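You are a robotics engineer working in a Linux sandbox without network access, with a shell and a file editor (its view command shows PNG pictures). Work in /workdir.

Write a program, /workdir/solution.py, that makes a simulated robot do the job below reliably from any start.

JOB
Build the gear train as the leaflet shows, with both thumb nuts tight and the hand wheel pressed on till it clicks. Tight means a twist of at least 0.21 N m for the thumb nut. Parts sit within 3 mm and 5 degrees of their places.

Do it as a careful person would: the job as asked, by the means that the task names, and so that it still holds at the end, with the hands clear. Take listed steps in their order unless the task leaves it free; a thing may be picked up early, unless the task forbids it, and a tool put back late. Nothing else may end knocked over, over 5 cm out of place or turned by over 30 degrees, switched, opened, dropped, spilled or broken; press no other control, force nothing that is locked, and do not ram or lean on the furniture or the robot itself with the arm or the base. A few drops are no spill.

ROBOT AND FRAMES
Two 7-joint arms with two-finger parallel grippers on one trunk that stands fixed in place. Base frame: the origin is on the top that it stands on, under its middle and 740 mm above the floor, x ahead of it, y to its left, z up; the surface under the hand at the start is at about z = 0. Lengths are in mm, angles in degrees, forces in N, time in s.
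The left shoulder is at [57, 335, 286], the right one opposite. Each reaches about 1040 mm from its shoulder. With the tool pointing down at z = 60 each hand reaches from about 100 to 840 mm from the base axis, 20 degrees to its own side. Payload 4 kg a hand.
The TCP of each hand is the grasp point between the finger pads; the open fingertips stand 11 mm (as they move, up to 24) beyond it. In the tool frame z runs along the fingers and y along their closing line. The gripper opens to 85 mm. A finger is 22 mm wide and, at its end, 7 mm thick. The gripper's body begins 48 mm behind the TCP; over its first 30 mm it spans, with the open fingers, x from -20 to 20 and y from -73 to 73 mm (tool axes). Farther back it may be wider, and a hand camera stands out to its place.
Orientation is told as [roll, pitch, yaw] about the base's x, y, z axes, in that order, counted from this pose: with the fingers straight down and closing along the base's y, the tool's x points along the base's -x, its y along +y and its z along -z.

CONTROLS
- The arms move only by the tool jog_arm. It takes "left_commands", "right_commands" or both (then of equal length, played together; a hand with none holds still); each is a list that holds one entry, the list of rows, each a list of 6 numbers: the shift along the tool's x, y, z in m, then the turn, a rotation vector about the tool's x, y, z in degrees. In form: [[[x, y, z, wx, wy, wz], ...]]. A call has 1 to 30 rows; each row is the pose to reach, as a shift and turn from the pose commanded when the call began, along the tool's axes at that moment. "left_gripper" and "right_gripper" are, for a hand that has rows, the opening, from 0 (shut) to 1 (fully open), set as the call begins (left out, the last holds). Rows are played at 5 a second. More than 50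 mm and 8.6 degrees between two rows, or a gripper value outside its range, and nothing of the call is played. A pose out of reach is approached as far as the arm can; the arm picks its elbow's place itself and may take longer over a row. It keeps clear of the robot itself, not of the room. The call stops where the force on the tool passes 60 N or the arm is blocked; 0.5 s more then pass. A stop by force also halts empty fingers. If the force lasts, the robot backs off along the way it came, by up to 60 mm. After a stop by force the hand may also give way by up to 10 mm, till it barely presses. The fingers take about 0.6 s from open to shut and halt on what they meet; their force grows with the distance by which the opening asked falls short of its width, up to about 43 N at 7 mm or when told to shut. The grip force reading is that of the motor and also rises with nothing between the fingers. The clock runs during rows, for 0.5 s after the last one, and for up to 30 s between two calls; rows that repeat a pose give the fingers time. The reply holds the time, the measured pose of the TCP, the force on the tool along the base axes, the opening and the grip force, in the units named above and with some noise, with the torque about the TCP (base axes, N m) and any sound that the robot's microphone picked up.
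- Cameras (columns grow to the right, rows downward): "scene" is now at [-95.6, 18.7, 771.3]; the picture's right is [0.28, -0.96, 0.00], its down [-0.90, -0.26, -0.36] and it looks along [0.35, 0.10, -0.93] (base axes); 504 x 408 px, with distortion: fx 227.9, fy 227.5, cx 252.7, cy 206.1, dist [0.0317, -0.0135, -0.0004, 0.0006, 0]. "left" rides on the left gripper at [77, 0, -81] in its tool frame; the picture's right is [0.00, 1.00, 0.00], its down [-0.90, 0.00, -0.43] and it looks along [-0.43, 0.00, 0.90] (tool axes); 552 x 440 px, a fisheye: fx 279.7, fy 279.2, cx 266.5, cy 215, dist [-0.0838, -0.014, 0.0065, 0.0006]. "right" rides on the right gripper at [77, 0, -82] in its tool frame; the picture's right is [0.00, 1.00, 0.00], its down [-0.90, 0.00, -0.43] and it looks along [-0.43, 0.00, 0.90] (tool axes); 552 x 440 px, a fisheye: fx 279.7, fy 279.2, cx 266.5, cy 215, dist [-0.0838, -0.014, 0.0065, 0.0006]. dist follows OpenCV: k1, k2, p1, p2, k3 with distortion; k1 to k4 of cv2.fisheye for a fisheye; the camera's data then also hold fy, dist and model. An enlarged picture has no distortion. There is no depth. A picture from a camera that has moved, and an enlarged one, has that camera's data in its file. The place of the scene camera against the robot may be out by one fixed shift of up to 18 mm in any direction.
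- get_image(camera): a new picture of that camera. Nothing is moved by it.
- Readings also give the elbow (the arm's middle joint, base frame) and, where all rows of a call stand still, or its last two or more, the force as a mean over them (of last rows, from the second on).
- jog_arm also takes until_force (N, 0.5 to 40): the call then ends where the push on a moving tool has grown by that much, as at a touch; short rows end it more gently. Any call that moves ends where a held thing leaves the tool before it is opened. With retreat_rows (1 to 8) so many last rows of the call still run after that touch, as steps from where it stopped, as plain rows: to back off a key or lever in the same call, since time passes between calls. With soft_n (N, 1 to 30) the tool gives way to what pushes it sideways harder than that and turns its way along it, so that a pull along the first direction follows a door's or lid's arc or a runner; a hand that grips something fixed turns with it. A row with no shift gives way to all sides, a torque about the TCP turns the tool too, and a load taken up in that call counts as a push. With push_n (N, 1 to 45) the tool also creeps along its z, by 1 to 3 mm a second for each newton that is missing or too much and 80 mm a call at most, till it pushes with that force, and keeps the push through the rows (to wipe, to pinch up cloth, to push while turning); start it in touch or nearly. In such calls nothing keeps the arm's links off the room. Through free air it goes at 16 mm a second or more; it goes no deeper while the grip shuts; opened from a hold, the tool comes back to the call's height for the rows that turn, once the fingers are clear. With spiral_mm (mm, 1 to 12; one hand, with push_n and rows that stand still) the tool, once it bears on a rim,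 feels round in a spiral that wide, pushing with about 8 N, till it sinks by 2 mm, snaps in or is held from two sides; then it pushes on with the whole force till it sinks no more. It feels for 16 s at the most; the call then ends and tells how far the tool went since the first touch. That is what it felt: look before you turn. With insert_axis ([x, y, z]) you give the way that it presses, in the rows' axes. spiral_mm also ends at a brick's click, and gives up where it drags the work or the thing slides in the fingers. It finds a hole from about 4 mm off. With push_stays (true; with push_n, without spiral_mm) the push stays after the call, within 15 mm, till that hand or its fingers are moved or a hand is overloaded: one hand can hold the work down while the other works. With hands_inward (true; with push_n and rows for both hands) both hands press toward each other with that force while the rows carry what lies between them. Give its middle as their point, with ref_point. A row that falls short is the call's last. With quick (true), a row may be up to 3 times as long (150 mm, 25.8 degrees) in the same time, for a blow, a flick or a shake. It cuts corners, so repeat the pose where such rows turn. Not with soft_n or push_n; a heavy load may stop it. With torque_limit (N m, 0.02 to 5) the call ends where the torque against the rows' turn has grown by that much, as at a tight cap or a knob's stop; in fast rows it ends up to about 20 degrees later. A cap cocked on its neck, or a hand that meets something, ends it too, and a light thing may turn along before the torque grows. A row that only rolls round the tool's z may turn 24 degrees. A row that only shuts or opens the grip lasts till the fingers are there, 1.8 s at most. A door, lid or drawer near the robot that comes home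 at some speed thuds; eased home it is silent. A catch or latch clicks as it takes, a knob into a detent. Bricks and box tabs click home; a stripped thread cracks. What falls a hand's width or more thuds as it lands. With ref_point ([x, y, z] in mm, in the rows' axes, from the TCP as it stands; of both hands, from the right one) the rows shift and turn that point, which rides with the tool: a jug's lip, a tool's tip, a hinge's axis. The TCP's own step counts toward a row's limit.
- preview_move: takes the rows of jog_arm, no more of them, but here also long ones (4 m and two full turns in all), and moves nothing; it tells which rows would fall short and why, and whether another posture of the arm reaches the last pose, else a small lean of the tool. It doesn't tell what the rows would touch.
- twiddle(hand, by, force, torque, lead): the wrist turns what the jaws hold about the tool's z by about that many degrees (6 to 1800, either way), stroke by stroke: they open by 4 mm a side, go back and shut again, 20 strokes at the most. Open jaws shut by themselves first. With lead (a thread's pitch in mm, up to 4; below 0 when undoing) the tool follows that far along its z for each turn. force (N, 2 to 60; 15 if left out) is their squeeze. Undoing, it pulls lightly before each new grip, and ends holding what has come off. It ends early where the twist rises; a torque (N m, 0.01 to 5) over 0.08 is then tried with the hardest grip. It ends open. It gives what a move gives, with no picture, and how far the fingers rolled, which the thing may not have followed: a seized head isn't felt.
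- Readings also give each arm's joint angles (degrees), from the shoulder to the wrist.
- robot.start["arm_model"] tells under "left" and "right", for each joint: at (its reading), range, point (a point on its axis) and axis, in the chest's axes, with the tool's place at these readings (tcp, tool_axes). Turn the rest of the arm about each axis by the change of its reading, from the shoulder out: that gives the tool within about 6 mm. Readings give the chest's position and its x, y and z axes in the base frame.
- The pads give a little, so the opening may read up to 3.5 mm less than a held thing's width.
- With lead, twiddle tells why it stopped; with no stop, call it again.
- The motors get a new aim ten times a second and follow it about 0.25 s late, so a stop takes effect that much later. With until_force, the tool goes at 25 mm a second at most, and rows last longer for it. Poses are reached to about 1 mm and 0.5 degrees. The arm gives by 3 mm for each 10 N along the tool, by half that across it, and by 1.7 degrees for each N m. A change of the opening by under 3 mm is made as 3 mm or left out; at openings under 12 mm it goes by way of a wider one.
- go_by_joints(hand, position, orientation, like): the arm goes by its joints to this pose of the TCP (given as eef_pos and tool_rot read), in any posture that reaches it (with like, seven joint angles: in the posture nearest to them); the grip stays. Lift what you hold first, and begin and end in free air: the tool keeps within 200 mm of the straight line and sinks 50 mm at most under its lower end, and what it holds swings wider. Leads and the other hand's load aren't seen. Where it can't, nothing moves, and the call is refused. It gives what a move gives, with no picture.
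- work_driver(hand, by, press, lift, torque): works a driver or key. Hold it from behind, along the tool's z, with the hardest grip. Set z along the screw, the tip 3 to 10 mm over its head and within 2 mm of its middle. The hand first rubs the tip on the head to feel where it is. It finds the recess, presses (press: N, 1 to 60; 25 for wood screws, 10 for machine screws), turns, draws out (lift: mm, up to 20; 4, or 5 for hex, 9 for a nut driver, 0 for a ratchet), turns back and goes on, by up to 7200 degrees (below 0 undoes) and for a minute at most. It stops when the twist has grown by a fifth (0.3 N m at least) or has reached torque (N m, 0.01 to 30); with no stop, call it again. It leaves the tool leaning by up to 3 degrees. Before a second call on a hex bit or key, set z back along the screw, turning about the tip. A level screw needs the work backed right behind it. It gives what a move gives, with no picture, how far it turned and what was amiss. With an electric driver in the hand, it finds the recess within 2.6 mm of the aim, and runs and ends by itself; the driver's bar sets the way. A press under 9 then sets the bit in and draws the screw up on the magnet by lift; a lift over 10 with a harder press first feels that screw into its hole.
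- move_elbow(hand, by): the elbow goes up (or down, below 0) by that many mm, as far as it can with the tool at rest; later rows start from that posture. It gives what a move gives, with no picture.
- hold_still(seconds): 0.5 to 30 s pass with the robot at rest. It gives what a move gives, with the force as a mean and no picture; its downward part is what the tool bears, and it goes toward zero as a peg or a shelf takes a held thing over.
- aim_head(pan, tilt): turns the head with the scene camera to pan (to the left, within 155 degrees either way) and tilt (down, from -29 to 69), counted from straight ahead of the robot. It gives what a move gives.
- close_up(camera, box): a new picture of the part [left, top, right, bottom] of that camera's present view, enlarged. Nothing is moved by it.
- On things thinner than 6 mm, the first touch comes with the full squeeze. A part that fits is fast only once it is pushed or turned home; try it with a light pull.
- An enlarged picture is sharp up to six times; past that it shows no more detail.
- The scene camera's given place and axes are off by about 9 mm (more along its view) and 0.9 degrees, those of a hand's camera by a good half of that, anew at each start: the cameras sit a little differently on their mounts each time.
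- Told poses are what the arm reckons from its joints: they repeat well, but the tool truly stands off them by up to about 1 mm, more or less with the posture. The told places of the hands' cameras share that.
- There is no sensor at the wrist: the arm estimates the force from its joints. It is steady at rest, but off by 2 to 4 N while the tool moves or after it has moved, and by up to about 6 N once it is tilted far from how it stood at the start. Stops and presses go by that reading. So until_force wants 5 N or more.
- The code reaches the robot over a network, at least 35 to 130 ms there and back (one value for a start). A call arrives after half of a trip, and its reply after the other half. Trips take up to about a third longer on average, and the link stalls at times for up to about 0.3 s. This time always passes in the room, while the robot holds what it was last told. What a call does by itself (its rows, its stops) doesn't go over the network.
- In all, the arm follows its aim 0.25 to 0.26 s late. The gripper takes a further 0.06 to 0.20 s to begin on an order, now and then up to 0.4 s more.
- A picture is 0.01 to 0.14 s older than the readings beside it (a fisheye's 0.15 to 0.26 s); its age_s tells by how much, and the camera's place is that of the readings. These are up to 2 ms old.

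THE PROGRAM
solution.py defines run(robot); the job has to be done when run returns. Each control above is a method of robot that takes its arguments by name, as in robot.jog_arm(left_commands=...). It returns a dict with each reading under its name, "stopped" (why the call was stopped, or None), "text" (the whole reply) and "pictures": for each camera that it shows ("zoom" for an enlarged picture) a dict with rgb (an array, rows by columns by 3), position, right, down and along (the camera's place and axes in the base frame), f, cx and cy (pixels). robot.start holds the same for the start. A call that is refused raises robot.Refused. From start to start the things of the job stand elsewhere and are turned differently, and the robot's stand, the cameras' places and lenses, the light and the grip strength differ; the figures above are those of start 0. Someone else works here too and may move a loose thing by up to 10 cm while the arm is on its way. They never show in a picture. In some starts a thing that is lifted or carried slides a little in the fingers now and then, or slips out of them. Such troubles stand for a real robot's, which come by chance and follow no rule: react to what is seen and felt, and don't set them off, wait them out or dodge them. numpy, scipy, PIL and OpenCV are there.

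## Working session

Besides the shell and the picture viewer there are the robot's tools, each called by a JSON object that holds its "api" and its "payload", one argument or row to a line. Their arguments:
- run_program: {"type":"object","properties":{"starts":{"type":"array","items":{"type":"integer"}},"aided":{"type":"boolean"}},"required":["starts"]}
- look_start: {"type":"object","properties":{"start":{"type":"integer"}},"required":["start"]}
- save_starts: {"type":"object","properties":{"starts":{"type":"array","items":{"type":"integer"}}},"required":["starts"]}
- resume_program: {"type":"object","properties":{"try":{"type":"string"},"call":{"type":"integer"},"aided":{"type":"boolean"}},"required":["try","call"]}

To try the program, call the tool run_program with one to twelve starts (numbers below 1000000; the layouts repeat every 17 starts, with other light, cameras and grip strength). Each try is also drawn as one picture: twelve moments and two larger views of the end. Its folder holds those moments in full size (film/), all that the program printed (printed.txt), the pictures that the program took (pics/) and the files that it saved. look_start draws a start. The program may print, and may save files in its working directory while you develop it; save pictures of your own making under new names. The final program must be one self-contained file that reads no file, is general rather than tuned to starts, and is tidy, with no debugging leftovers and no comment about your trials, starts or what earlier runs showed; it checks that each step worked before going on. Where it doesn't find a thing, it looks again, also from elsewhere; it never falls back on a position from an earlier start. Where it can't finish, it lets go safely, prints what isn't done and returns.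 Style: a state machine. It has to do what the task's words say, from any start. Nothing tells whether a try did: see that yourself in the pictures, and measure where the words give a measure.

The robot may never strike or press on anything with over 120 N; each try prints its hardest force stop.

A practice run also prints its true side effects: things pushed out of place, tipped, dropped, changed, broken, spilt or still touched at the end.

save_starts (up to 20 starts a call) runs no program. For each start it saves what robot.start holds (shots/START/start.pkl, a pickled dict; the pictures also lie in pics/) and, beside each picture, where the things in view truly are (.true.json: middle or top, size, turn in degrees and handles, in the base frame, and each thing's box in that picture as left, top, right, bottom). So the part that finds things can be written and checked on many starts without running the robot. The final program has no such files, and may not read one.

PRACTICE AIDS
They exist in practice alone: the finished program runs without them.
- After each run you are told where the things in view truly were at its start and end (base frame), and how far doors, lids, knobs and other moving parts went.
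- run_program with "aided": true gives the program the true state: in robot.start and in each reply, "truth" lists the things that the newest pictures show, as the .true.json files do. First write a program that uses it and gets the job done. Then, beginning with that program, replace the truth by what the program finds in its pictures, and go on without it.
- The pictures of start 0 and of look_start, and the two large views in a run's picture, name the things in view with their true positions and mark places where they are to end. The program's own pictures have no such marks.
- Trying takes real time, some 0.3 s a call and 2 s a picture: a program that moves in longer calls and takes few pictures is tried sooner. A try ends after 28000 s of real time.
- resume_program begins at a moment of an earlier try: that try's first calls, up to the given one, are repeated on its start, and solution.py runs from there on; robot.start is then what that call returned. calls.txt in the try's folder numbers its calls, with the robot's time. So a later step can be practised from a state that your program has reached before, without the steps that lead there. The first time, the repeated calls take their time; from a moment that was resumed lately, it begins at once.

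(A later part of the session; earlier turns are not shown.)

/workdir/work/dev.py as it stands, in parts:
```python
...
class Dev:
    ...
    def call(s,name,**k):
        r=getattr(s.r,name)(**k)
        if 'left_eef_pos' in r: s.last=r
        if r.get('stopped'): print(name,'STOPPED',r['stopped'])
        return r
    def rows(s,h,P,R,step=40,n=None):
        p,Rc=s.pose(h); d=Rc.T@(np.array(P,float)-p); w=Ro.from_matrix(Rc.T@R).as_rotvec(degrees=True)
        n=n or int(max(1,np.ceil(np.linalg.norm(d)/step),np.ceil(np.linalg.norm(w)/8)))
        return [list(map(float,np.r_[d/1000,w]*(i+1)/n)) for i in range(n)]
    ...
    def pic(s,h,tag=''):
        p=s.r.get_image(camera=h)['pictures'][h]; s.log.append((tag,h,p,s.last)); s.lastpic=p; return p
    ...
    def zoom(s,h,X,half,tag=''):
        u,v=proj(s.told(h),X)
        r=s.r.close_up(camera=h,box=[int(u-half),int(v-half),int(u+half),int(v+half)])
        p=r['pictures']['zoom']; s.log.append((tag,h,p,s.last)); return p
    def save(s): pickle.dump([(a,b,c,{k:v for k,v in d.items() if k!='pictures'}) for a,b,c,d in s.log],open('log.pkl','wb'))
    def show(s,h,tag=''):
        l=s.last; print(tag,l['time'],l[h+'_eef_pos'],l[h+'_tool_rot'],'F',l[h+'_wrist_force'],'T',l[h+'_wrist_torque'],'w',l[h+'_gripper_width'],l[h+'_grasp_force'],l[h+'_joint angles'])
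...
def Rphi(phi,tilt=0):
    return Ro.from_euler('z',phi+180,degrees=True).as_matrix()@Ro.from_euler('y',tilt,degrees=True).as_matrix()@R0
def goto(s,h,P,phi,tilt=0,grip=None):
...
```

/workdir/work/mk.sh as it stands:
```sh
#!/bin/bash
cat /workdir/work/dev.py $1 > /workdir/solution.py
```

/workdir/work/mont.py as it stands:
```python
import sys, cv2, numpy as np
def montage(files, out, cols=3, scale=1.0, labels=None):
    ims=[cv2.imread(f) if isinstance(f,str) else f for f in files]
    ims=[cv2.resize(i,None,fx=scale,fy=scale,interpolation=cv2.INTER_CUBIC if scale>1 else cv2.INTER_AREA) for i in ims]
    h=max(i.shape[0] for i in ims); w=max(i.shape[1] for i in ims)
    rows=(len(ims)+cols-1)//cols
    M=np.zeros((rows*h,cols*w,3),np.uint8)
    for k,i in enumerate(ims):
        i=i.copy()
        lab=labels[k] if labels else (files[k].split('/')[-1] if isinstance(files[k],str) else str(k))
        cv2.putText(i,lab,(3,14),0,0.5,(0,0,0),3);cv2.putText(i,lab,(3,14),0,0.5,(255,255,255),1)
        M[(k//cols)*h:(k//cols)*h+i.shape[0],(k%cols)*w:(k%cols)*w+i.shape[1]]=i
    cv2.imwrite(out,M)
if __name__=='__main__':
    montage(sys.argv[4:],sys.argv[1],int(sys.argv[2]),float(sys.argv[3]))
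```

View /workdir/work/m.png

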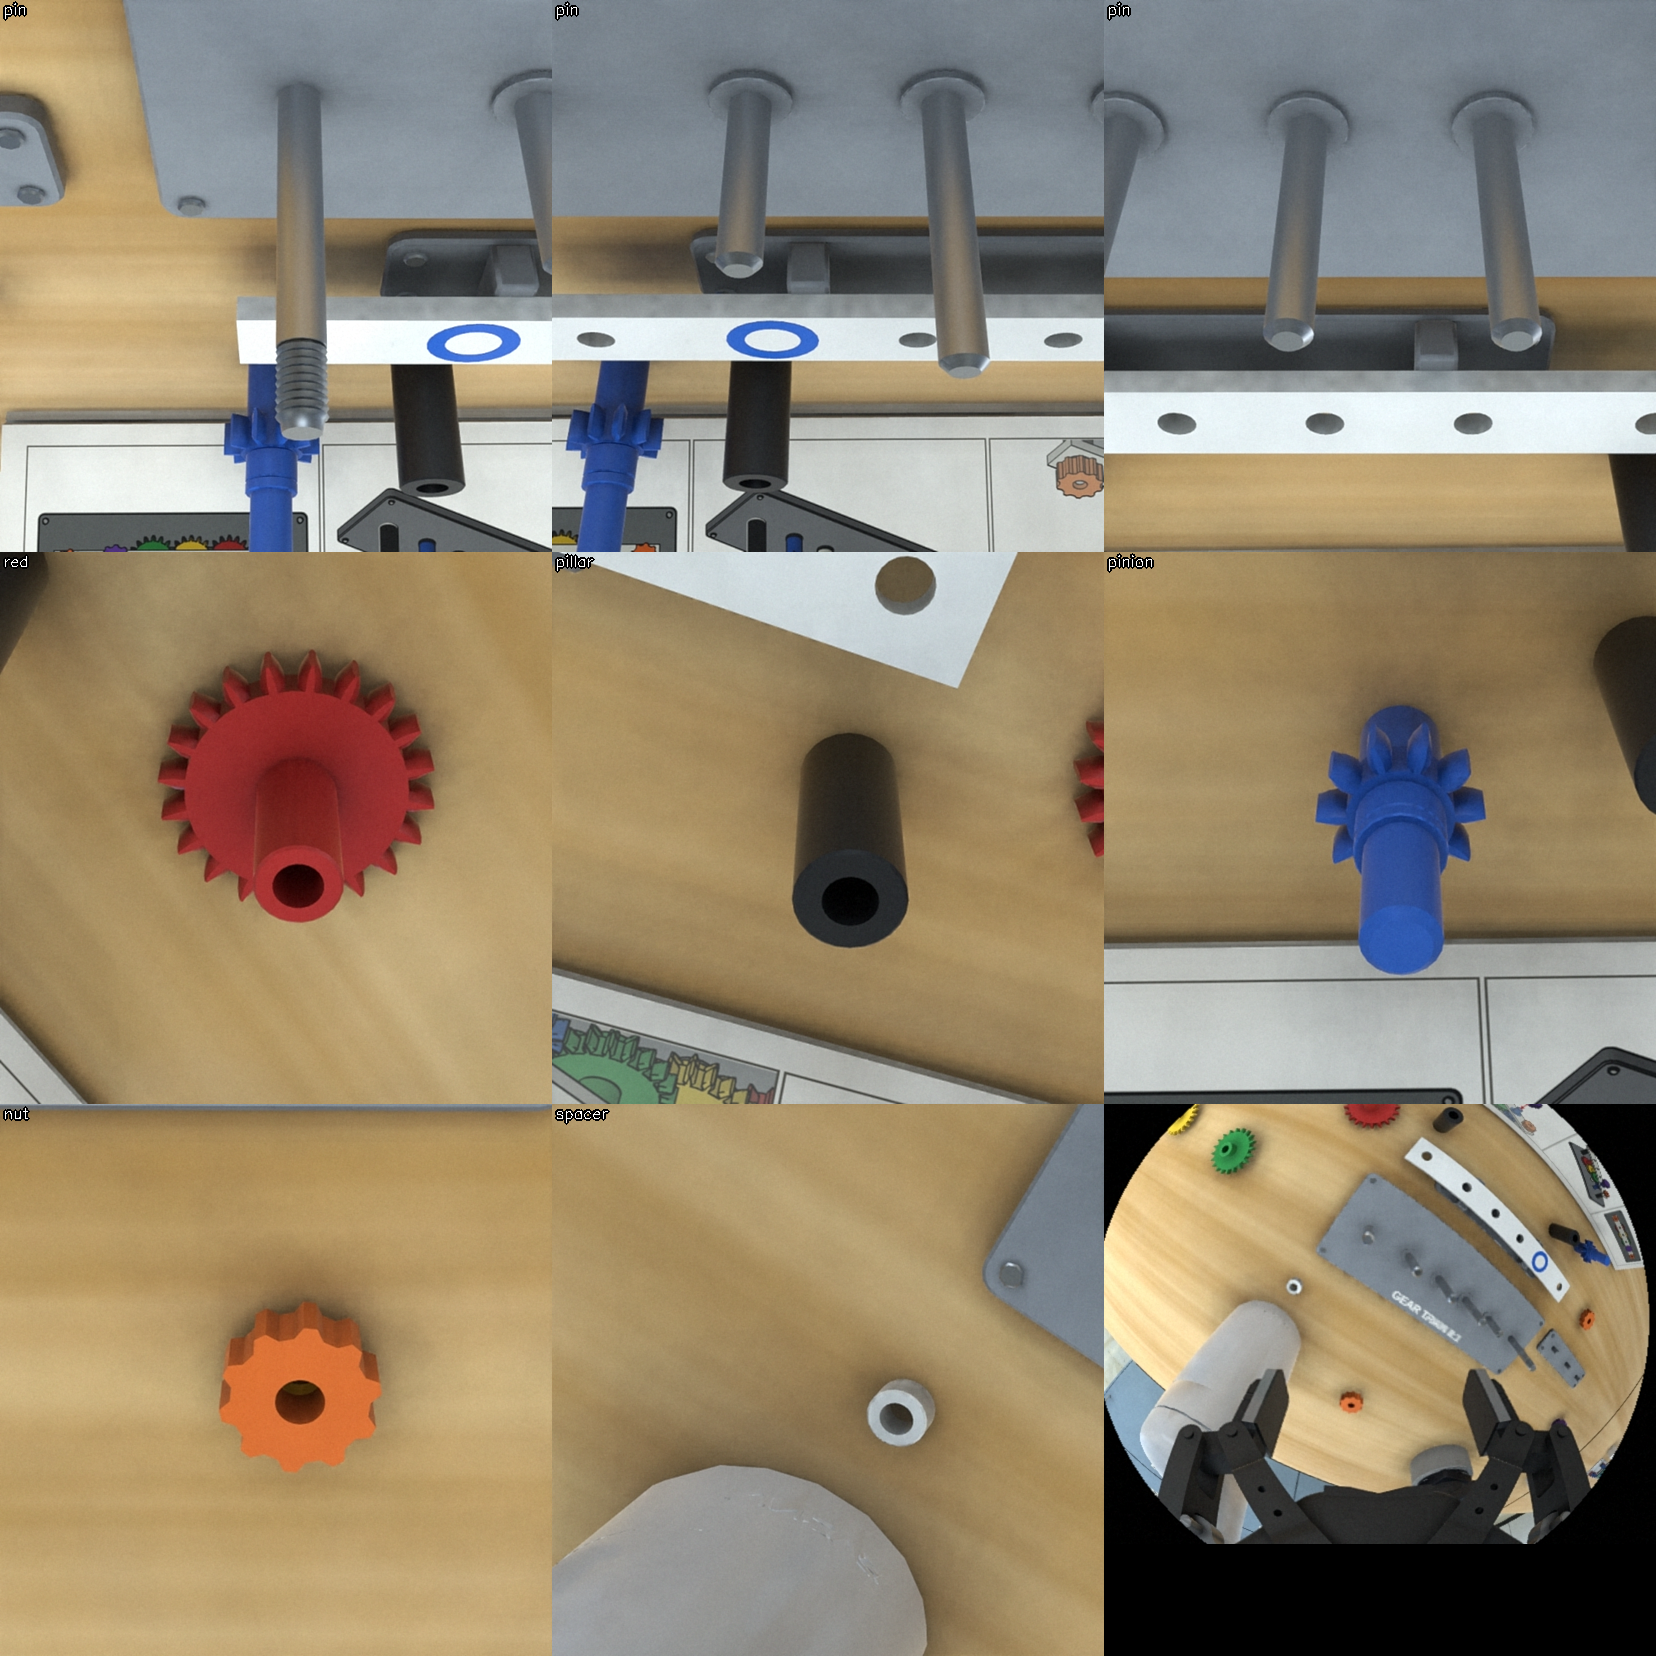

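```bash
cd /workdir; cat > work/vis.py <<'E'
import numpy as np, cv2, pickle, math
from scipy.spatial.transform import Rotation as Ro
from scipy.optimize import least_squares
np.set_printoptions(precision=2,suppress=True,linewidth=200)
class View:
    def __init__(s,p,mount=np.zeros(6)):
        s.p=p; s.rgb=p['rgb']; s.f=p['f']; s.fy=p.get('fy',p['f']); s.c=np.array([p['cx'],p['cy']]); s.model=p.get('model'); s.dist=p.get('dist')
        A=np.array([p['right'],p['down'],p['along']],float); U,_,Vt=np.linalg.svd(A); s.A0=U@Vt; s.C0=np.array(p['position'],float); s.set(mount)
    def set(s,m):
        s.C=s.C0+s.A0.T@m[:3]; s.A=Ro.from_rotvec(m[3:],degrees=True).as_matrix().T@s.A0; return s
    def project(s,X):
        q=(np.asarray(X,float)-s.C)@s.A.T; x,y,z=q[...,0],q[...,1],q[...,2]
        if s.model=='fisheye':
            r=np.hypot(x,y)+1e-9; t=np.arctan2(r,z); k=s.dist; g=t*(1+k[0]*t**2+k[1]*t**4+k[2]*t**6+k[3]*t**8)/r; x,y=x*g,y*g
        else: x,y=x/z,y/z
        return np.stack([x*s.f,y*s.fy],-1)+s.c
    def ray(s,uv):
        q=(np.asarray(uv,float)-s.c)/[s.f,s.fy]; d=np.concatenate([q,np.ones(q.shape[:-1]+(1,))],-1)@s.A; return d
    def plane(s,uv,z):
        d=s.ray(uv); return s.C+d*((z-s.C[2])/d[...,2])[...,None]
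    def top(s,c,half,z,sc=4):
        xs=np.arange(-half[0],half[0],1/sc); ys=np.arange(-half[1],half[1],1/sc)
        X,Y=np.meshgrid(xs,ys); P=np.stack([c[0]+X,c[1]+Y,np.full_like(X,z)],-1); uv=s.project(P).astype(np.float32)
        return cv2.remap(s.rgb,uv[...,0],uv[...,1],cv2.INTER_LINEAR),P
E
cat > work/cal1.py <<'E'
import sys; sys.path.insert(0,'work')
from vis import *
L=pickle.load(open('runs/005_start3/log.pkl','rb'))
V=[View(p) for t,h,p,l in L if t=='cal' and p.get('model') is None]
print([round(v.f) for v in V])
m=np.zeros(6)
ys=np.array([-98,-54,-18,18,54,98.])+200; pts=np.c_[np.full(6,310.),ys,np.full(6,22.)]
for it in range(3):
    obs=[]
    for i,v in enumerate(V):
        v.set(m)
        for j,X in enumerate(pts):
            im,P=v.top(X,(16,16) if it==0 else (12,12),22,6); g=im.astype(float)[...,0]
            if (im.sum(2)==0).any(): continue
            w=np.percentile(g,90); mask=(g<0.72*w).astype(np.uint8)
            n,lab,st,ce=cv2.connectedComponentsWithStats(mask)
            for k in range(1,n):
                x,y,ww,hh,a=st[k]
                if x>0 and y>0 and x+ww<g.shape[1] and y+hh<g.shape[0] and a>36*30 and abs(ww-hh)<8:
                    Q=P[lab==k].mean(0); obs.append((i,j,v.project(Q),ww/6))
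    def res(x):
        r=[]
        for i,j,uv,_ in obs:
            X=np.r_[x[6+2*j:8+2*j],22]; r.append(V[i].set(x[:6]).plane(uv,22)[:2]-X[:2])
        return np.concatenate(r)
    s=least_squares(res,np.r_[m,pts[:,:2].ravel()]); m=s.x[:6]; pts[:,:2]=s.x[6:].reshape(6,2)
    print(len(obs),'mount',m,'rms',np.sqrt(np.mean(s.fun**2)))
print(pts, np.diff(pts[:,1]))
r=s.fun.reshape(-1,2)
for i in range(len(V)): print(i,[ (o[1],r[k].round(2).tolist()) for k,o in enumerate(obs) if o[0]==i])
print([np.mean([o[3] for o in obs if o[1]==j]) for j in range(6)])
np.save('work/m3r.npy',m)
ims=[V[i].set(m).top((255,200),(85,140),6,3)[0] for i in (4,5,8,9)]
cv2.imwrite('work/m.png',np.hstack(ims[:3])[...,::-1])
E
python3 work/cal1.py
```

```text
[642, 647, 694, 573, 704, 530, 655, 539, 586, 578, 534, 653]
36 mount [ -3.21  -0.05 -16.13  -0.17  -0.07  -0.79] rms 0.13480055209369687
36 mount [ -3.04   0.05 -17.38  -0.18  -0.14  -0.6 ] rms 0.1353783079791663
36 mount [ -3.14   0.04 -17.27  -0.18  -0.11  -0.66] rms 0.13516536649691394
[[  313.54    98.42    22.  ]
 [ 1968.68 -6014.57    22.  ]
 [  312.51   181.38    22.  ]
 [  312.13   218.7     22.  ]
 [  311.67   255.98    22.  ]
 [  311.17   301.53    22.  ]] [-6112.99  6195.96    37.32    37.28    45.55]
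0 [(0, [-0.07, 0.14]), (2, [-0.11, -0.02])]
1 [(2, [-0.07, -0.02]), (3, [-0.16, -0.07]), (4, [-0.11, -0.16]), (5, [-0.11, -0.19])]
2 [(0, [0.07, 0.04]), (2, [0.04, 0.07])]
3 [(3, [-0.07, 0.04]), (4, [-0.04, 0.04]), (5, [-0.04, 0.03])]
4 [(0, [0.07, -0.37]), (2, [0.08, -0.24]), (3, [0.01, -0.22])]
5 [(3, [0.0, -0.17]), (4, [0.03, -0.16]), (5, [0.01, -0.19])]
6 [(0, [0.06, -0.1]), (2, [0.14, 0.01]), (3, [0.1, 0.05])]
7 [(3, [0.12, 0.05]), (4, [0.11, 0.06]), (5, [0.11, 0.03])]
8 [(0, [0.13, 0.16]), (2, [0.24, 0.16]), (3, [0.19, 0.11])]
9 [(3, [0.18, 0.21]), (4, [0.18, 0.23]), (5, [0.18, 0.25])]
10 [(0, [-0.26, 0.13]), (2, [-0.15, 0.02]), (3, [-0.16, -0.0])]
11 [(2, [-0.18, 0.02]), (3, [-0.21, -0.0]), (4, [-0.16, -0.0]), (5, [-0.15, 0.07])]
[np.float64(9.638888888888888), np.float64(nan), np.float64(9.645833333333332), np.float64(9.733333333333334), np.float64(9.722222222222221), np.float64(9.666666666666666)]
numpy/_core/fromnumeric.py:3860: RuntimeWarning: Mean of empty slice.
  return _methods._mean(a, axis=axis, dtype=dtype,
numpy/_core/_methods.py:144: RuntimeWarning: invalid value encountered in scalar divide
  ret = ret.dtype.type(ret / rcount)
```

```bash
cd /workdir; cat > work/cal1.py <<'E'
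import sys; sys.path.insert(0,'work')
from vis import *
L=pickle.load(open('runs/005_start3/log.pkl','rb'))
V=[View(p) for t,h,p,l in L if p.get('model') is None]
V.append(View(L[-1][2]))
m=np.zeros(6)
ys=np.array([-98,-18,18,54,98.])+200; pts=np.c_[np.full(5,310.),ys,np.full(5,22.)]
for it in range(3):
    obs=[]
    for i,v in enumerate(V):
        v.set(m)
        for j,X in enumerate(pts):
            im,P=v.top(X,(16,16) if it==0 else (12,12),22,6); g=im.astype(float)[...,0]
            if (im.sum(2)==0).any(): continue
            w=np.percentile(g,90); mask=(g<0.72*w).astype(np.uint8)
            n,lab,st,ce=cv2.connectedComponentsWithStats(mask)
            for k in range(1,n):
                x,y,ww,hh,a=st[k]
                if x>0 and y>0 and x+ww<g.shape[1] and y+hh<g.shape[0] and a>36*50 and abs(ww-hh)<8:
                    Q=P[lab==k].mean(0); obs.append((i,j,v.project(Q),2*np.sqrt(a/np.pi)/6))
    def res(x):
        r=[]
        for i,j,uv,_ in obs:
            X=np.r_[x[6+2*j:8+2*j],22]; r.append(V[i].set(x[:6]).plane(uv,22)[:2]-X[:2])
        return np.concatenate(r)
    s=least_squares(res,np.r_[m,pts[:,:2].ravel()]); m=s.x[:6]; pts[:,:2]=s.x[6:].reshape(5,2)
    print(len(obs),'mount',m,'rms',np.sqrt(np.mean(s.fun**2)))
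print(pts, np.diff(pts[:,1]))
r=s.fun.reshape(-1,2)
for i in range(12,len(V)): print(i,[ (o[1],r[k].round(2).tolist()) for k,o in enumerate(obs) if o[0]==i])
print([np.mean([o[3] for o in obs if o[1]==j]) for j in range(5)])
np.save('work/m3r.npy',m)
ims=[V[i].set(m).top((255,200),(85,140),6,3)[0] for i in (4,5,8,9)]
cv2.imwrite('work/m.png',np.hstack(ims[:3])[...,::-1])
E
python3 work/cal1.py
```

```text
40 mount [-41.28  25.   -19.33   4.76   8.76  -4.95] rms 4.212713322256984
35 mount [-1.31 -0.83 -9.4  -0.17 -0.64  0.42] rms 0.1343970150723356
45 mount [-42.33  24.64 -16.04   4.84   9.09  -4.72] rms 4.0225315538545665
[[323.54 107.17  22.  ]
 [315.05 189.38  22.  ]
 [311.46 226.9   22.  ]
 [307.07 264.68  22.  ]
 [301.55 311.08  22.  ]] [82.21 37.53 37.78 46.4 ]
12 []
13 []
14 [(1, [4.04, -1.92]), (2, [5.03, -3.07]), (3, [6.74, -3.16])]
15 [(4, [8.74, -1.77])]
16 []
17 []
18 []
19 []
20 []
21 [(0, [-12.55, 16.71]), (1, [-4.85, 5.76]), (2, [-4.01, 3.5]), (3, [-4.47, 1.53]), (4, [-7.42, -2.5])]
[np.float64(9.255604065702396), np.float64(9.37724334166612), np.float64(9.398708975823299), np.float64(9.39251077145676), np.float64(9.342921876043086)]
```

View /workdir/work/m.png

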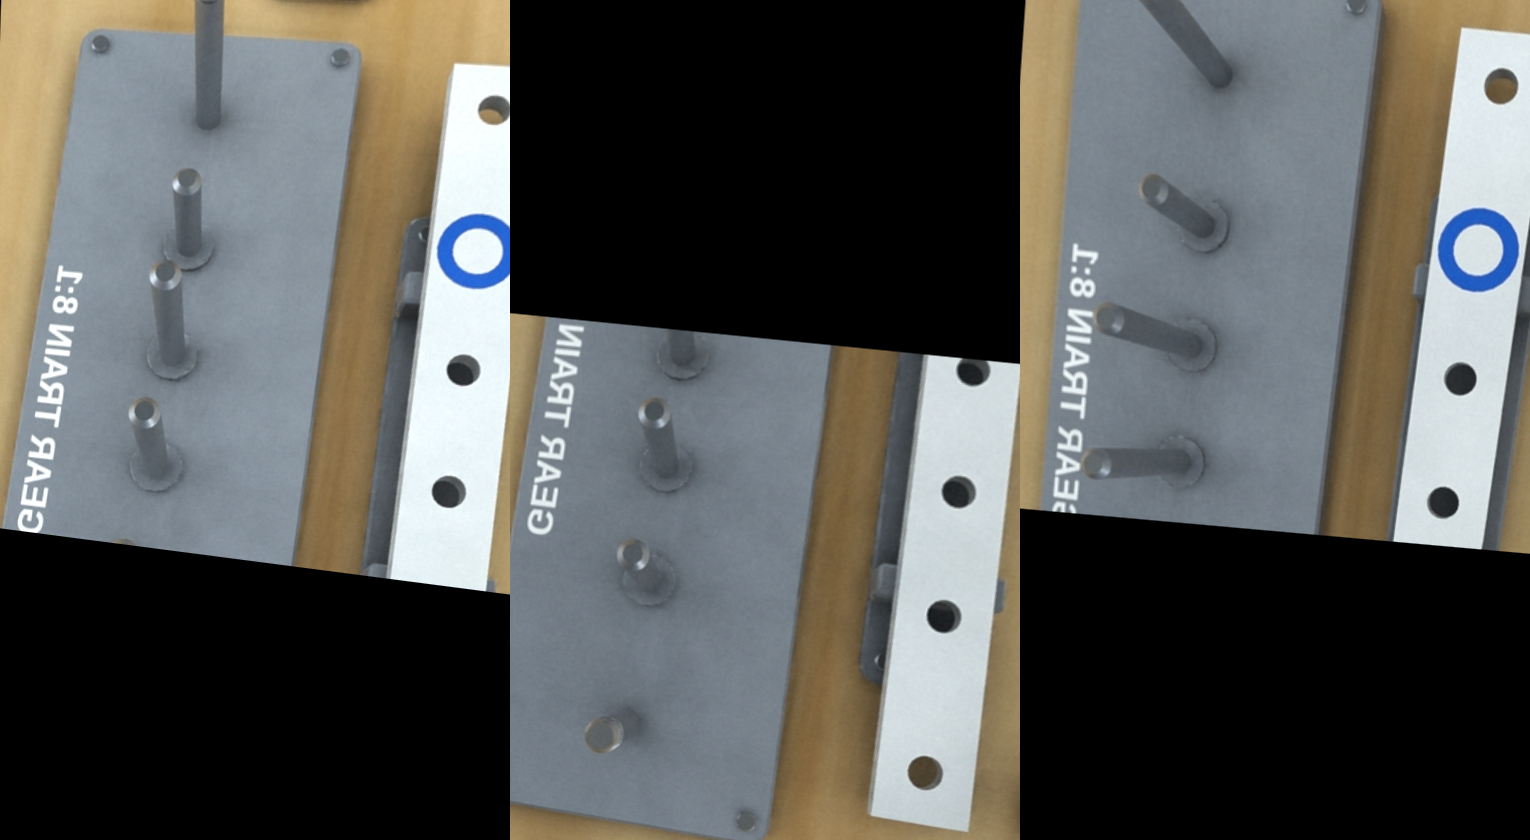

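```bash
cd /workdir; sed -i '/^V.append/d' work/cal1.py; python3 work/cal1.py; cat > work/meas.py <<'E'
import sys; sys.path.insert(0,'work')
from vis import *
from mont import montage
L=pickle.load(open('runs/005_start3/log.pkl','rb')); m=np.load('work/m3r.npy')
def side(v,c,rr,zz,sc=8):
    # rectify onto the vertical plane through c that faces the camera
    d=np.array(c[:2],float)-v.C[:2]; d/=np.linalg.norm(d); e=np.array([d[1],-d[0],0])
    a=np.arange(-rr,rr,1/sc); z=np.arange(zz[1],zz[0],-1/sc); A,Z=np.meshgrid(a,z)
    P=np.array([c[0],c[1],0])+A[...,None]*e+Z[...,None]*np.array([0,0,1.]); uv=v.project(P).astype(np.float32)
    im=cv2.remap(v.rgb,uv[...,0],uv[...,1],cv2.INTER_LINEAR)[...,::-1].copy()
    for zt in range(0,zz[1],2):
        y=int((zz[1]-zt)*sc); cv2.line(im,(0,y),(20 if zt%10==0 else 8,y),(0,255,0),1)
        if zt%10==0: cv2.putText(im,str(zt),(22,y+4),0,0.4,(0,255,0),1); cv2.line(im,(im.shape[1]//2-3,y),(im.shape[1]//2+3,y),(0,0,255),1)
        else: im[y,im.shape[1]//2]=(0,0,255)
    for xt in range(-rr,rr+1): cv2.line(im,(int((xt+rr)*sc),0),(int((xt+rr)*sc),14 if xt%5==0 else 6),(0,255,0),1)
    return im
if __name__=='__main__':
    P=[View(p,m) for t,h,p,l in L if t=='pin']
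    ims=[side(P[0],(240,102),12,(-5,80),10),side(P[1],(240,146),12,(-5,80),10),side(P[1],(240,182),12,(-5,80),10),side(P[0],(373,96),18,(-5,80),10),side(P[0],(357,140),12,(-5,80),10)]
    cv2.imwrite('work/m.png',np.hstack(ims))
E
python3 work/meas.py
```

```text
35 mount [-1.18 -0.86 -9.12 -0.17 -0.67  0.48] rms 0.13238166410998561
40 mount [-1.24 -0.78 -9.16 -0.15 -0.65  0.43] rms 0.131431088498413
40 mount [-1.24 -0.78 -9.16 -0.15 -0.65  0.43] rms 0.13080325291910583
[[309.42 100.34  22.  ]
 [310.12 180.68  22.  ]
 [310.53 216.81  22.  ]
 [310.86 252.92  22.  ]
 [311.31 297.03  22.  ]] [80.34 36.13 36.1  44.12]
12 []
13 []
14 [(1, [-0.08, 0.06]), (2, [-0.03, 0.02]), (3, [0.08, 0.03])]
15 [(4, [0.08, 0.04])]
16 []
17 []
18 []
19 []
20 []
[np.float64(9.323112806385547), np.float64(9.37276732324382), np.float64(9.39387754526013), np.float64(9.390739807510027), np.float64(9.347625010740483)]
```

View /workdir/work/m.png

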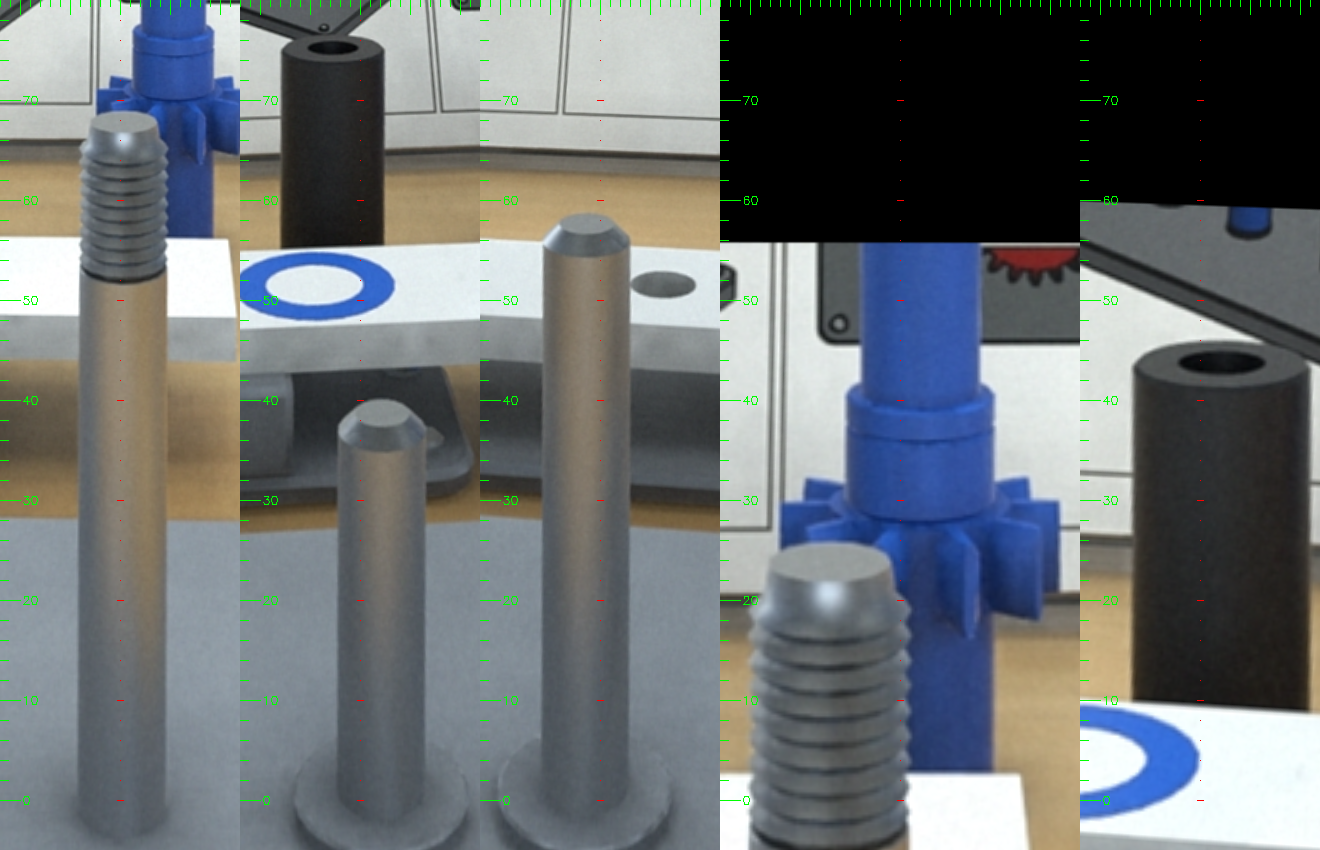

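```bash
cd /workdir; cat > work/meas2.py <<'E'
import sys; sys.path.insert(0,'work')
from vis import *
L=pickle.load(open('runs/005_start3/log.pkl','rb')); m=np.load('work/m3r.npy')
V=[View(p,m) for t,h,p,l in L if t=='cal' and p.get('model') is None]
def grid(im,P,step=10):
    im=im[...,::-1].copy()
    xs=P[0,:,0]; ys=P[:,0,1]
    for i,x in enumerate(xs):
        if abs(x/step-round(x/step))<1e-6: cv2.line(im,(i,0),(i,12),(0,255,0),1); im[::8,i]=(0,255,0); cv2.putText(im,str(int(x)),(i-10,24),0,0.35,(0,0,255),1)
    for i,y in enumerate(ys):
        if abs(y/step-round(y/step))<1e-6: im[i,::8]=(0,255,0); cv2.putText(im,str(int(round(y))),(0,i),0,0.35,(0,0,255),1)
    return im
out=[]
for z in (6,):
  for ids in ((2,3,4,5),(8,9,10,11)):
    acc=0;w=0
    for i in ids:
        im,P=V[i].top((255,200),(85,135),z,4); ok=(im.sum(2)>0)[...,None]; acc=acc+im*ok*1.0; w=w+ok
    out.append(grid((acc/np.maximum(w,1)).astype(np.uint8),P))
cv2.imwrite('work/m.png',np.hstack(out))
E
python3 work/meas2.py
```

```text
(no output)
```

View /workdir/work/m.png

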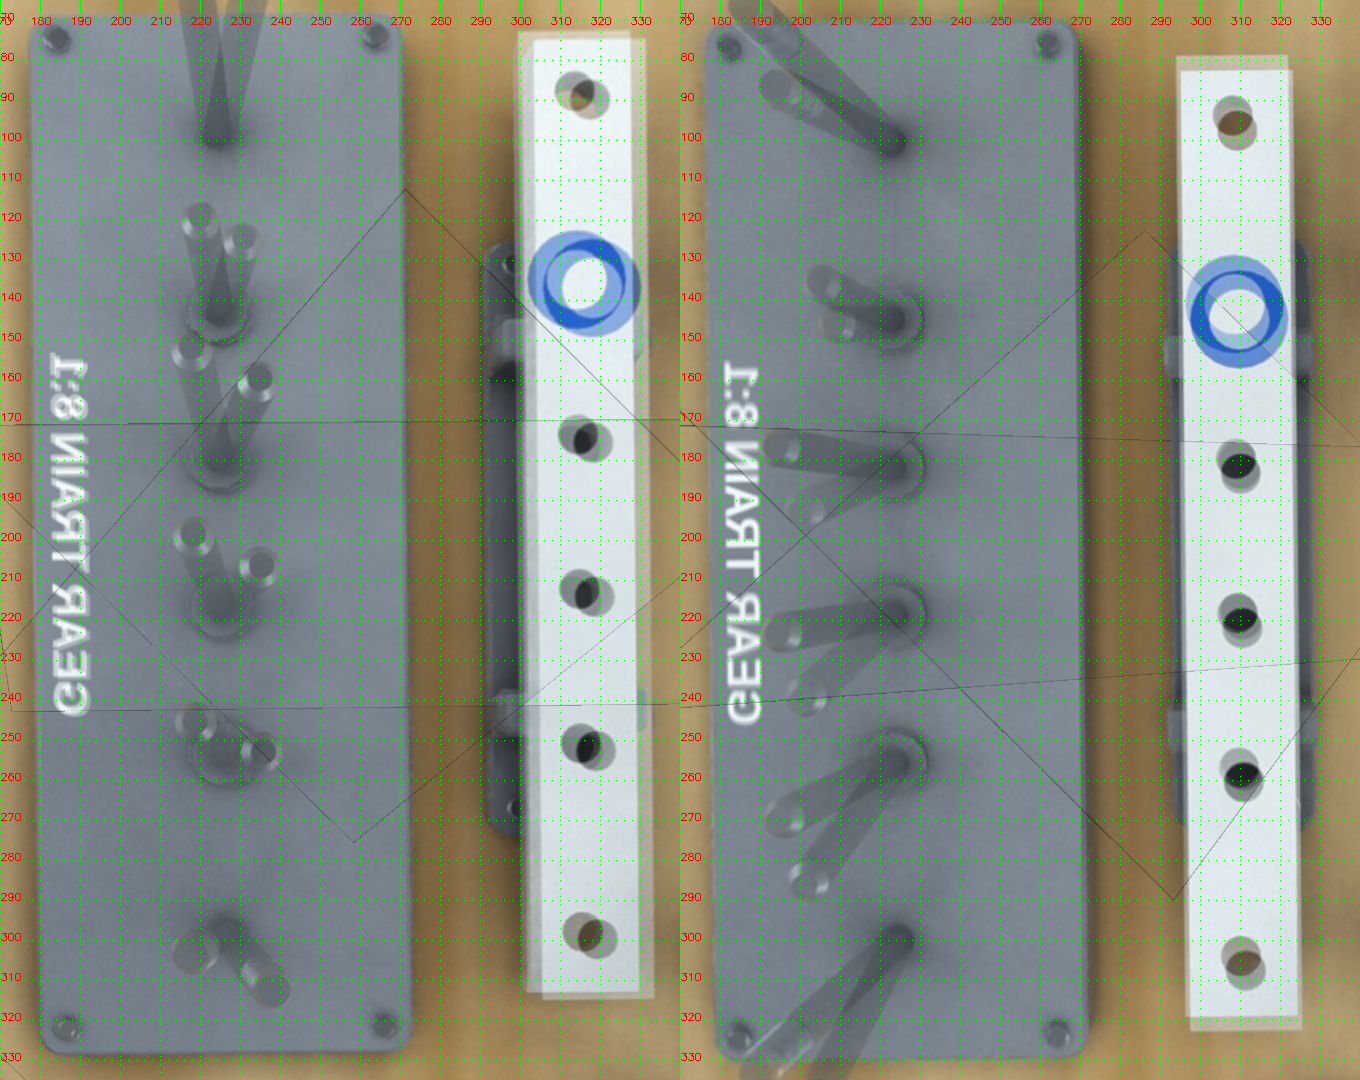

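```bash
cd /workdir; cat >> work/vis.py <<'E'
from scipy.ndimage import gaussian_filter1d
def trace(v,feat,X,N,reach,n=41,sig=1.0):
    t=np.linspace(-reach,reach,n); uv=v.project(X[:,None]+t[None,:,None]*N[:,None]).astype(np.float32)
    h,w=feat.shape; ok=((uv>1)&(uv<[w-2,h-2])).all((1,2))
    prof=cv2.remap(feat.astype(np.float32),uv[...,0],uv[...,1],cv2.INTER_LINEAR)
    px=np.linalg.norm(uv[:,-1]-uv[:,0],axis=1).mean()/(n-1)
    g=gaussian_filter1d(prof,max(sig/px,0.7),axis=1,order=1,mode='nearest')/px
    k=np.clip(g.argmax(1),1,n-2); i=np.arange(len(X)); a,b,c=g[i,k-1],g[i,k],g[i,k+1]
    ok&=(b>=a)&(b>=c); d=0.5*(a-c)/np.minimum(a-2*b+c,-1e-9); tt=t[k]+np.clip(d,-1,1)*(t[1]-t[0])
    return v.project(X+tt[:,None]*N),b,ok
def warm(rgb):
    f=cv2.GaussianBlur(rgb.astype(np.float32),(0,0),0.7); return (f[...,0]-f[...,2])/(f.sum(2)+20)
E
cat > work/cal2.py <<'E'
import sys; sys.path.insert(0,'work')
from vis import *
L=pickle.load(open('runs/005_start3/log.pkl','rb')); m=np.load('work/m3r.npy')
V=[View(p,m) for t,h,p,l in L[:-1] if p.get('model') is None and t in('cal','pin','spacer')]
x=np.r_[225,200,-90,128,46,8,0,m]
def frame(x): a=np.radians(x[2]); return np.array([x[0],x[1],0]),np.array([np.cos(a),np.sin(a),0]),np.array([-np.sin(a),np.cos(a),0])
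for it in range(4):
    obs=[]; c,e1,e2=frame(x)
    for i,v in enumerate(V):
        v.set(x[7:]); F=warm(v.rgb)
        for s,(n,tg,hn,ht) in enumerate([(e1,e2,x[3],x[4]),(-e1,e2,x[3],x[4]),(e2,e1,x[4],x[3]),(-e2,e1,x[4],x[3])]):
            near=(v.C-c)@n>hn; z=0 if near else x[5]
            X=c+n*hn+np.arange(-ht+8,ht-8,2)[:,None]*tg+[0,0,z]
            uv,st,ok=trace(v,F,X,np.tile(n,(len(X),1)),3 if it<2 else 2)
            ok&=st>0.02
            if ok.sum()>5: obs.append((i,s,near,uv[ok]))
    def res(x,parts=False):
        c,e1,e2=frame(x); r=[]
        for i,s,near,uv in obs:
            P=V[i].set(x[7:]).plane(uv,0 if near else x[5]); n=[e1,-e1,e2,-e2][s]
            r.append((P-c)@n-x[3+s//2]-(x[6] if near else 0))
        return r if parts else np.concatenate(r)
    s=least_squares(res,x,loss='soft_l1',f_scale=0.2); x=s.x; print(x,np.median(abs(s.fun)))
for o,r in zip(obs,res(x,True)): print(o[:3],len(r),np.median(r).round(2),np.std(r).round(2),end=' | ')
np.save('work/m3r_b.npy',x[7:])
E
python3 work/cal2.py
```

```text
[225.19 199.35 -90.21 127.2   45.77   7.94  -0.62  -2.25  -1.85  -5.77  -0.21  -0.41   0.14] 0.1070619024136441
[225.32 199.13 -89.66 126.6   45.55   7.42  -0.55  -2.9   -2.29  -4.04  -0.23  -0.2   -0.37] 0.11352553898927514
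[225.28 199.14 -89.68 126.81  45.63   7.88  -0.61  -2.9   -1.96  -4.89  -0.21  -0.2   -0.35] 0.11437055028216037
[225.26 199.15 -89.7  126.93  45.67   8.16  -0.64  -2.88  -1.76  -5.38  -0.2   -0.21  -0.34] 0.11475303106895751
(0, 0, np.False_) 33 -0.18 0.14 | (0, 2, np.False_) 73 0.12 0.04 | (0, 3, np.True_) 71 0.39 0.03 | (1, 1, np.False_) 33 -0.36 0.3 | (1, 2, np.False_) 79 0.04 0.03 | (1, 3, np.True_) 77 0.27 0.03 | (2, 0, np.False_) 33 -0.06 0.05 | (2, 2, np.False_) 90 0.0 0.05 | (2, 3, np.False_) 57 -0.01 0.03 | (3, 1, np.False_) 38 -0.11 0.04 | (3, 2, np.False_) 100 -0.05 0.06 | (3, 3, np.False_) 49 0.06 0.04 | (4, 0, np.False_) 33 0.41 0.06 | (4, 2, np.False_) 80 0.09 0.05 | (4, 3, np.False_) 80 -0.01 0.04 | (5, 1, np.False_) 38 -0.25 0.05 | (5, 2, np.False_) 73 0.04 0.06 | (5, 3, np.False_) 73 0.01 0.05 | (6, 0, np.False_) 33 0.0 0.07 | (6, 2, np.True_) 96 -0.11 0.09 | (6, 3, np.False_) 55 -0.04 0.07 | (7, 1, np.False_) 38 0.13 0.06 | (7, 2, np.True_) 94 0.07 0.11 | (7, 3, np.False_) 46 -0.21 0.08 | (8, 0, np.False_) 32 -0.11 0.15 | (8, 2, np.True_) 77 -0.61 0.58 | (8, 3, np.False_) 79 -0.26 0.08 | (9, 1, np.False_) 32 0.27 0.2 | (9, 2, np.True_) 72 0.48 0.61 | (9, 3, np.False_) 73 -0.2 0.11 | (10, 0, np.False_) 38 -0.09 0.04 | (10, 2, np.True_) 93 -0.06 0.1 | (10, 3, np.False_) 45 0.08 0.05 | (11, 1, np.False_) 34 0.09 0.14 | (11, 2, np.True_) 90 -0.3 0.1 | (11, 3, np.False_) 49 -0.0 0.1 | (12, 0, np.False_) 31 0.3 0.02 | (12, 2, np.False_) 32 0.27 0.05 | (13, 2, np.False_) 51 -0.08 0.1 | (14, 2, np.False_) 51 0.19 0.09 | (15, 1, np.False_) 36 -0.02 0.04 | (15, 2, np.False_) 28 0.03 0.17 | (16, 1, np.False_) 20 1.24 0.02 | (16, 3, np.False_) 13 0.07 0.02 | 
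```

```bash
cd /workdir
cat > work/e3.py <<'E'
def lean(phi,toward,ang):
    a=math.radians(toward); ax=np.array([-math.sin(a),math.cos(a),0])
    return Ro.from_rotvec(ax*ang,degrees=True).as_matrix()@Rphi(phi)
def run(robot):
    d=Dev(robot)
    d.goto('left',[330,600,350],90); d.goto('right',[330,-600,350],-90); d.show('left'); d.show('right')
    d.pic('scene')
    def test(h,P,R):
        t=robot.preview_move(**{h+'_commands':[d.rows(h,P,R,n=1)]})['text']
        return 'Y' if 'every row' in t else 'y' if 'another posture' in t else '.'
    for h,P,obs in [('right',(138,327,26),(60,330)),('right',(150,290,45),(60,330)),('left',(-3,-268,26),(60,-330)),('left',(14,-239,26),(60,-330)),('right',(48,201,26),(60,330)),
                ('right',(42,65,26),(0,0)),('left',(42,65,26),(0,0)),('left',(26,-81,45),(0,0)),('right',(26,-81,45),(0,0)),('left',(2,-109,60),(0,0)),('left',(64,62,26),(0,0)),('right',(64,62,26),(0,0)),('right',(89,-19,45),(0,0)),('left',(89,-19,45),(0,0))]:
        away=math.degrees(math.atan2(P[1]-obs[1],P[0]-obs[0]))
        print(h,P,'away',round(away),' | '.join(str(a)+':'+''.join(test(h,P,lean(away+k,away,a)) for k in range(-180,180,30)) for a in (0,10,20,30)))
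E
work/mk.sh work/e3.py
```

```text
(no output)
```

{"api": "run_program", "payload": {
  "starts": [3],
  "aided": true
}}

```text
start 3: the program ran to its end; ended at 66 s after 676 calls; force stops 0; side effects: none; picture: runs/006_start3/film.png
truly, at the start (base frame, mm): red gear middle [330.0, 368.0, 20.0], turned -55.0 degrees; yellow gear middle [243.0, 577.0, 20.0], turned -163.0 degrees; green gear middle [227.0, 460.0, 15.0], turned -154.0 degrees; short spacer middle [138.0, 327.0, 5.0], turned -103.0 degrees; blue pinion middle [373.0, 96.0, 32.0], turned -89.0 degrees; long pillar middle [354.0, 305.0, 21.0], turned -85.0 degrees; long pillar middle [357.0, 140.0, 21.0], turned -163.0 degrees; bearing bridge middle [310.0, 200.0, 19.0], turned -90.0 degrees; thumb nut middle [48.0, 201.0, 8.0], turned -26.0 degrees; thumb nut middle [322.0, 5.0, 8.0], turned -163.0 degrees; hand wheel middle [171.0, -153.0, 11.0], turned -86.0 degrees; leaflet middle [510.0, 215.0, 133.0], turned -89.0 degrees; pliers middle [748.0, 401.0, 18.0], turned 90.0 degrees
truly, at the end (base frame, mm): red gear middle [330.0, 368.0, 20.0], turned -55.0 degrees; yellow gear middle [243.0, 577.0, 20.0], turned -163.0 degrees; green gear middle [227.0, 460.0, 15.0], turned -154.0 degrees; short spacer middle [138.0, 327.0, 5.0], turned -103.0 degrees; blue pinion middle [373.0, 96.0, 32.0], turned -89.0 degrees; long pillar middle [354.0, 305.0, 21.0], turned -85.0 degrees; long pillar middle [357.0, 140.0, 21.0], turned -163.0 degrees; bearing bridge middle [310.0, 200.0, 19.0], turned -90.0 degrees; thumb nut middle [48.0, 201.0, 8.0], turned -26.0 degrees; thumb nut middle [322.0, 5.0, 8.0], turned -163.0 degrees; hand wheel middle [171.0, -153.0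, 11.0], turned -86.0 degrees; fan bridge middle [222.0, -805.0, 24.0], turned -90.0 degrees; stepper driver middle [156.0, -795.0, 16.0], turned 90.0 degrees; stepper driver middle [104.0, -770.0, 16.0], turned -90.0 degrees
 11.7 [329.9, 600.1, 349.6] [-0.1, 0.2, -90.1] F [1.4, -0.9, 0.7] T [0.26, 0.08, -0.1] w 85.1 0.1 [-9.3, 10.9, 44.3, 89.2, -7.5, 83.0, -35.9]
 11.7 [330.1, -600.0, 352.0] [0.1, 0.3, 89.9] F [-1.2, 0.8, 0.3] T [-0.04, -0.32, 0.17] w 85.1 0.1 [-1.6, 12.2, 54.6, 89.1, -9.7, 83.7, -33.5]
right (138, 327, 26) away -2 0:............ | 10:............ | 20:............ | 30:.....YY.....
right (150, 290, 45) away -24 0:............ | 10:.....YYY.... | 20:.y...YYY...y | 30:yy...YYY...y
left (-3, -268, 26) away 135 0:............ | 10:............ | 20:.Y...yyy...y | 30:yy...yyy...y
left (14, -239, 26) away 117 0:............ | 10:.....yyy.... | 20:.YY.yyyyy.yy | 30:yyyyyyyyy.yy
right (48, 201, 26) away -95 0:..yyyyYYYYY. | 10:YyyyyyYYYYYY | 20:yyyyyYYYYYYy | 30:yyyyyyyyyyyy
right (42, 65, 26) away 57 0:.....yyy.... | 10:.y...Yyy...y | 20:yy...Yyy...y | 30:yy...Yyy...y
left (42, 65, 26) away 57 0:.....yyy.... | 10:............ | 20:............ | 30:............
left (26, -81, 45) away -72 0:.....yyy...y | 10:.y...yyY...y | 20:yyyyyyyYYyyy | 30:yyyyyyyYYyyy
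right (26, -81, 45) away -72 0:.....yyy.... | 10:............ | 20:............ | 30:............
left (2, -109, 60) away -89 0:.yyyyyyyyyyy | 10:yyyyyyyYYyyy | 20:yyyyyyyyYyyy | 30:............
left (64, 62, 26) away 44 0:.y...yyy...y | 10:yy...yyy...y | 20:............ | 30:............
right (64, 62, 26) away 44 0:.y...YYy...y | 10:yy...YYy...y | 20:yy...YYy...y | 30:yy...YYy...y
right (89, -19, 45) away -12 0:.y...YYY...y | 10:yY...YYY...y | 20:yY...YYY...y | 30:YYYYYYYYYYyy
left (89, -19, 45) away -12 0:.y...YYY...Y | 10:yy...YYY...Y | 20:yyyyYYYYYYYY | 30:YyyyYYYYYYYY
```

```bash
cd /workdir
cat > work/e4.py <<'E'
def run(robot):
    d=Dev(robot)
    d.goto('right',[330,-250,250],0); d.show('right')
    d.goto('left',[330,200,400],-90); d.show('left')
    d.goto('left',[330,50,300],-90-0); d.show('left')
    d.goto('left',[330,100,330],90); d.show('left')
    d.goto('left',[330,20,330],90,-50); d.show('left')
    for phi in (0,-90):
      for g in (1,0.3):
        d.goto('right',[330,-250,250],phi,grip=g); d.call('hold_still',seconds=1); d.show('right')
        d.zoom('left',[330,-250,320],100,'hand')
    for X in ([0,0,0],[-30,0,400]):
        d.goto('left',[400,100,330],0,-45); d.call('hold_still',seconds=1); d.show('left')
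        d.pic('left','trunk')
    d.goto('left',[400,100,330],0,0)
    d.goto('left',[400,450,330],90,0)
    d.goto('right',[250,-50,300],-90,0)
    d.goto('right',[380,-120,200],-90,-40); d.call('hold_still',seconds=1); d.show('right')
    d.pic('right','leaf'); d.zoom('right',[500,5,130],130,'leaf')
    d.save()
E
work/mk.sh work/e4.py
```

```text
(no output)
```

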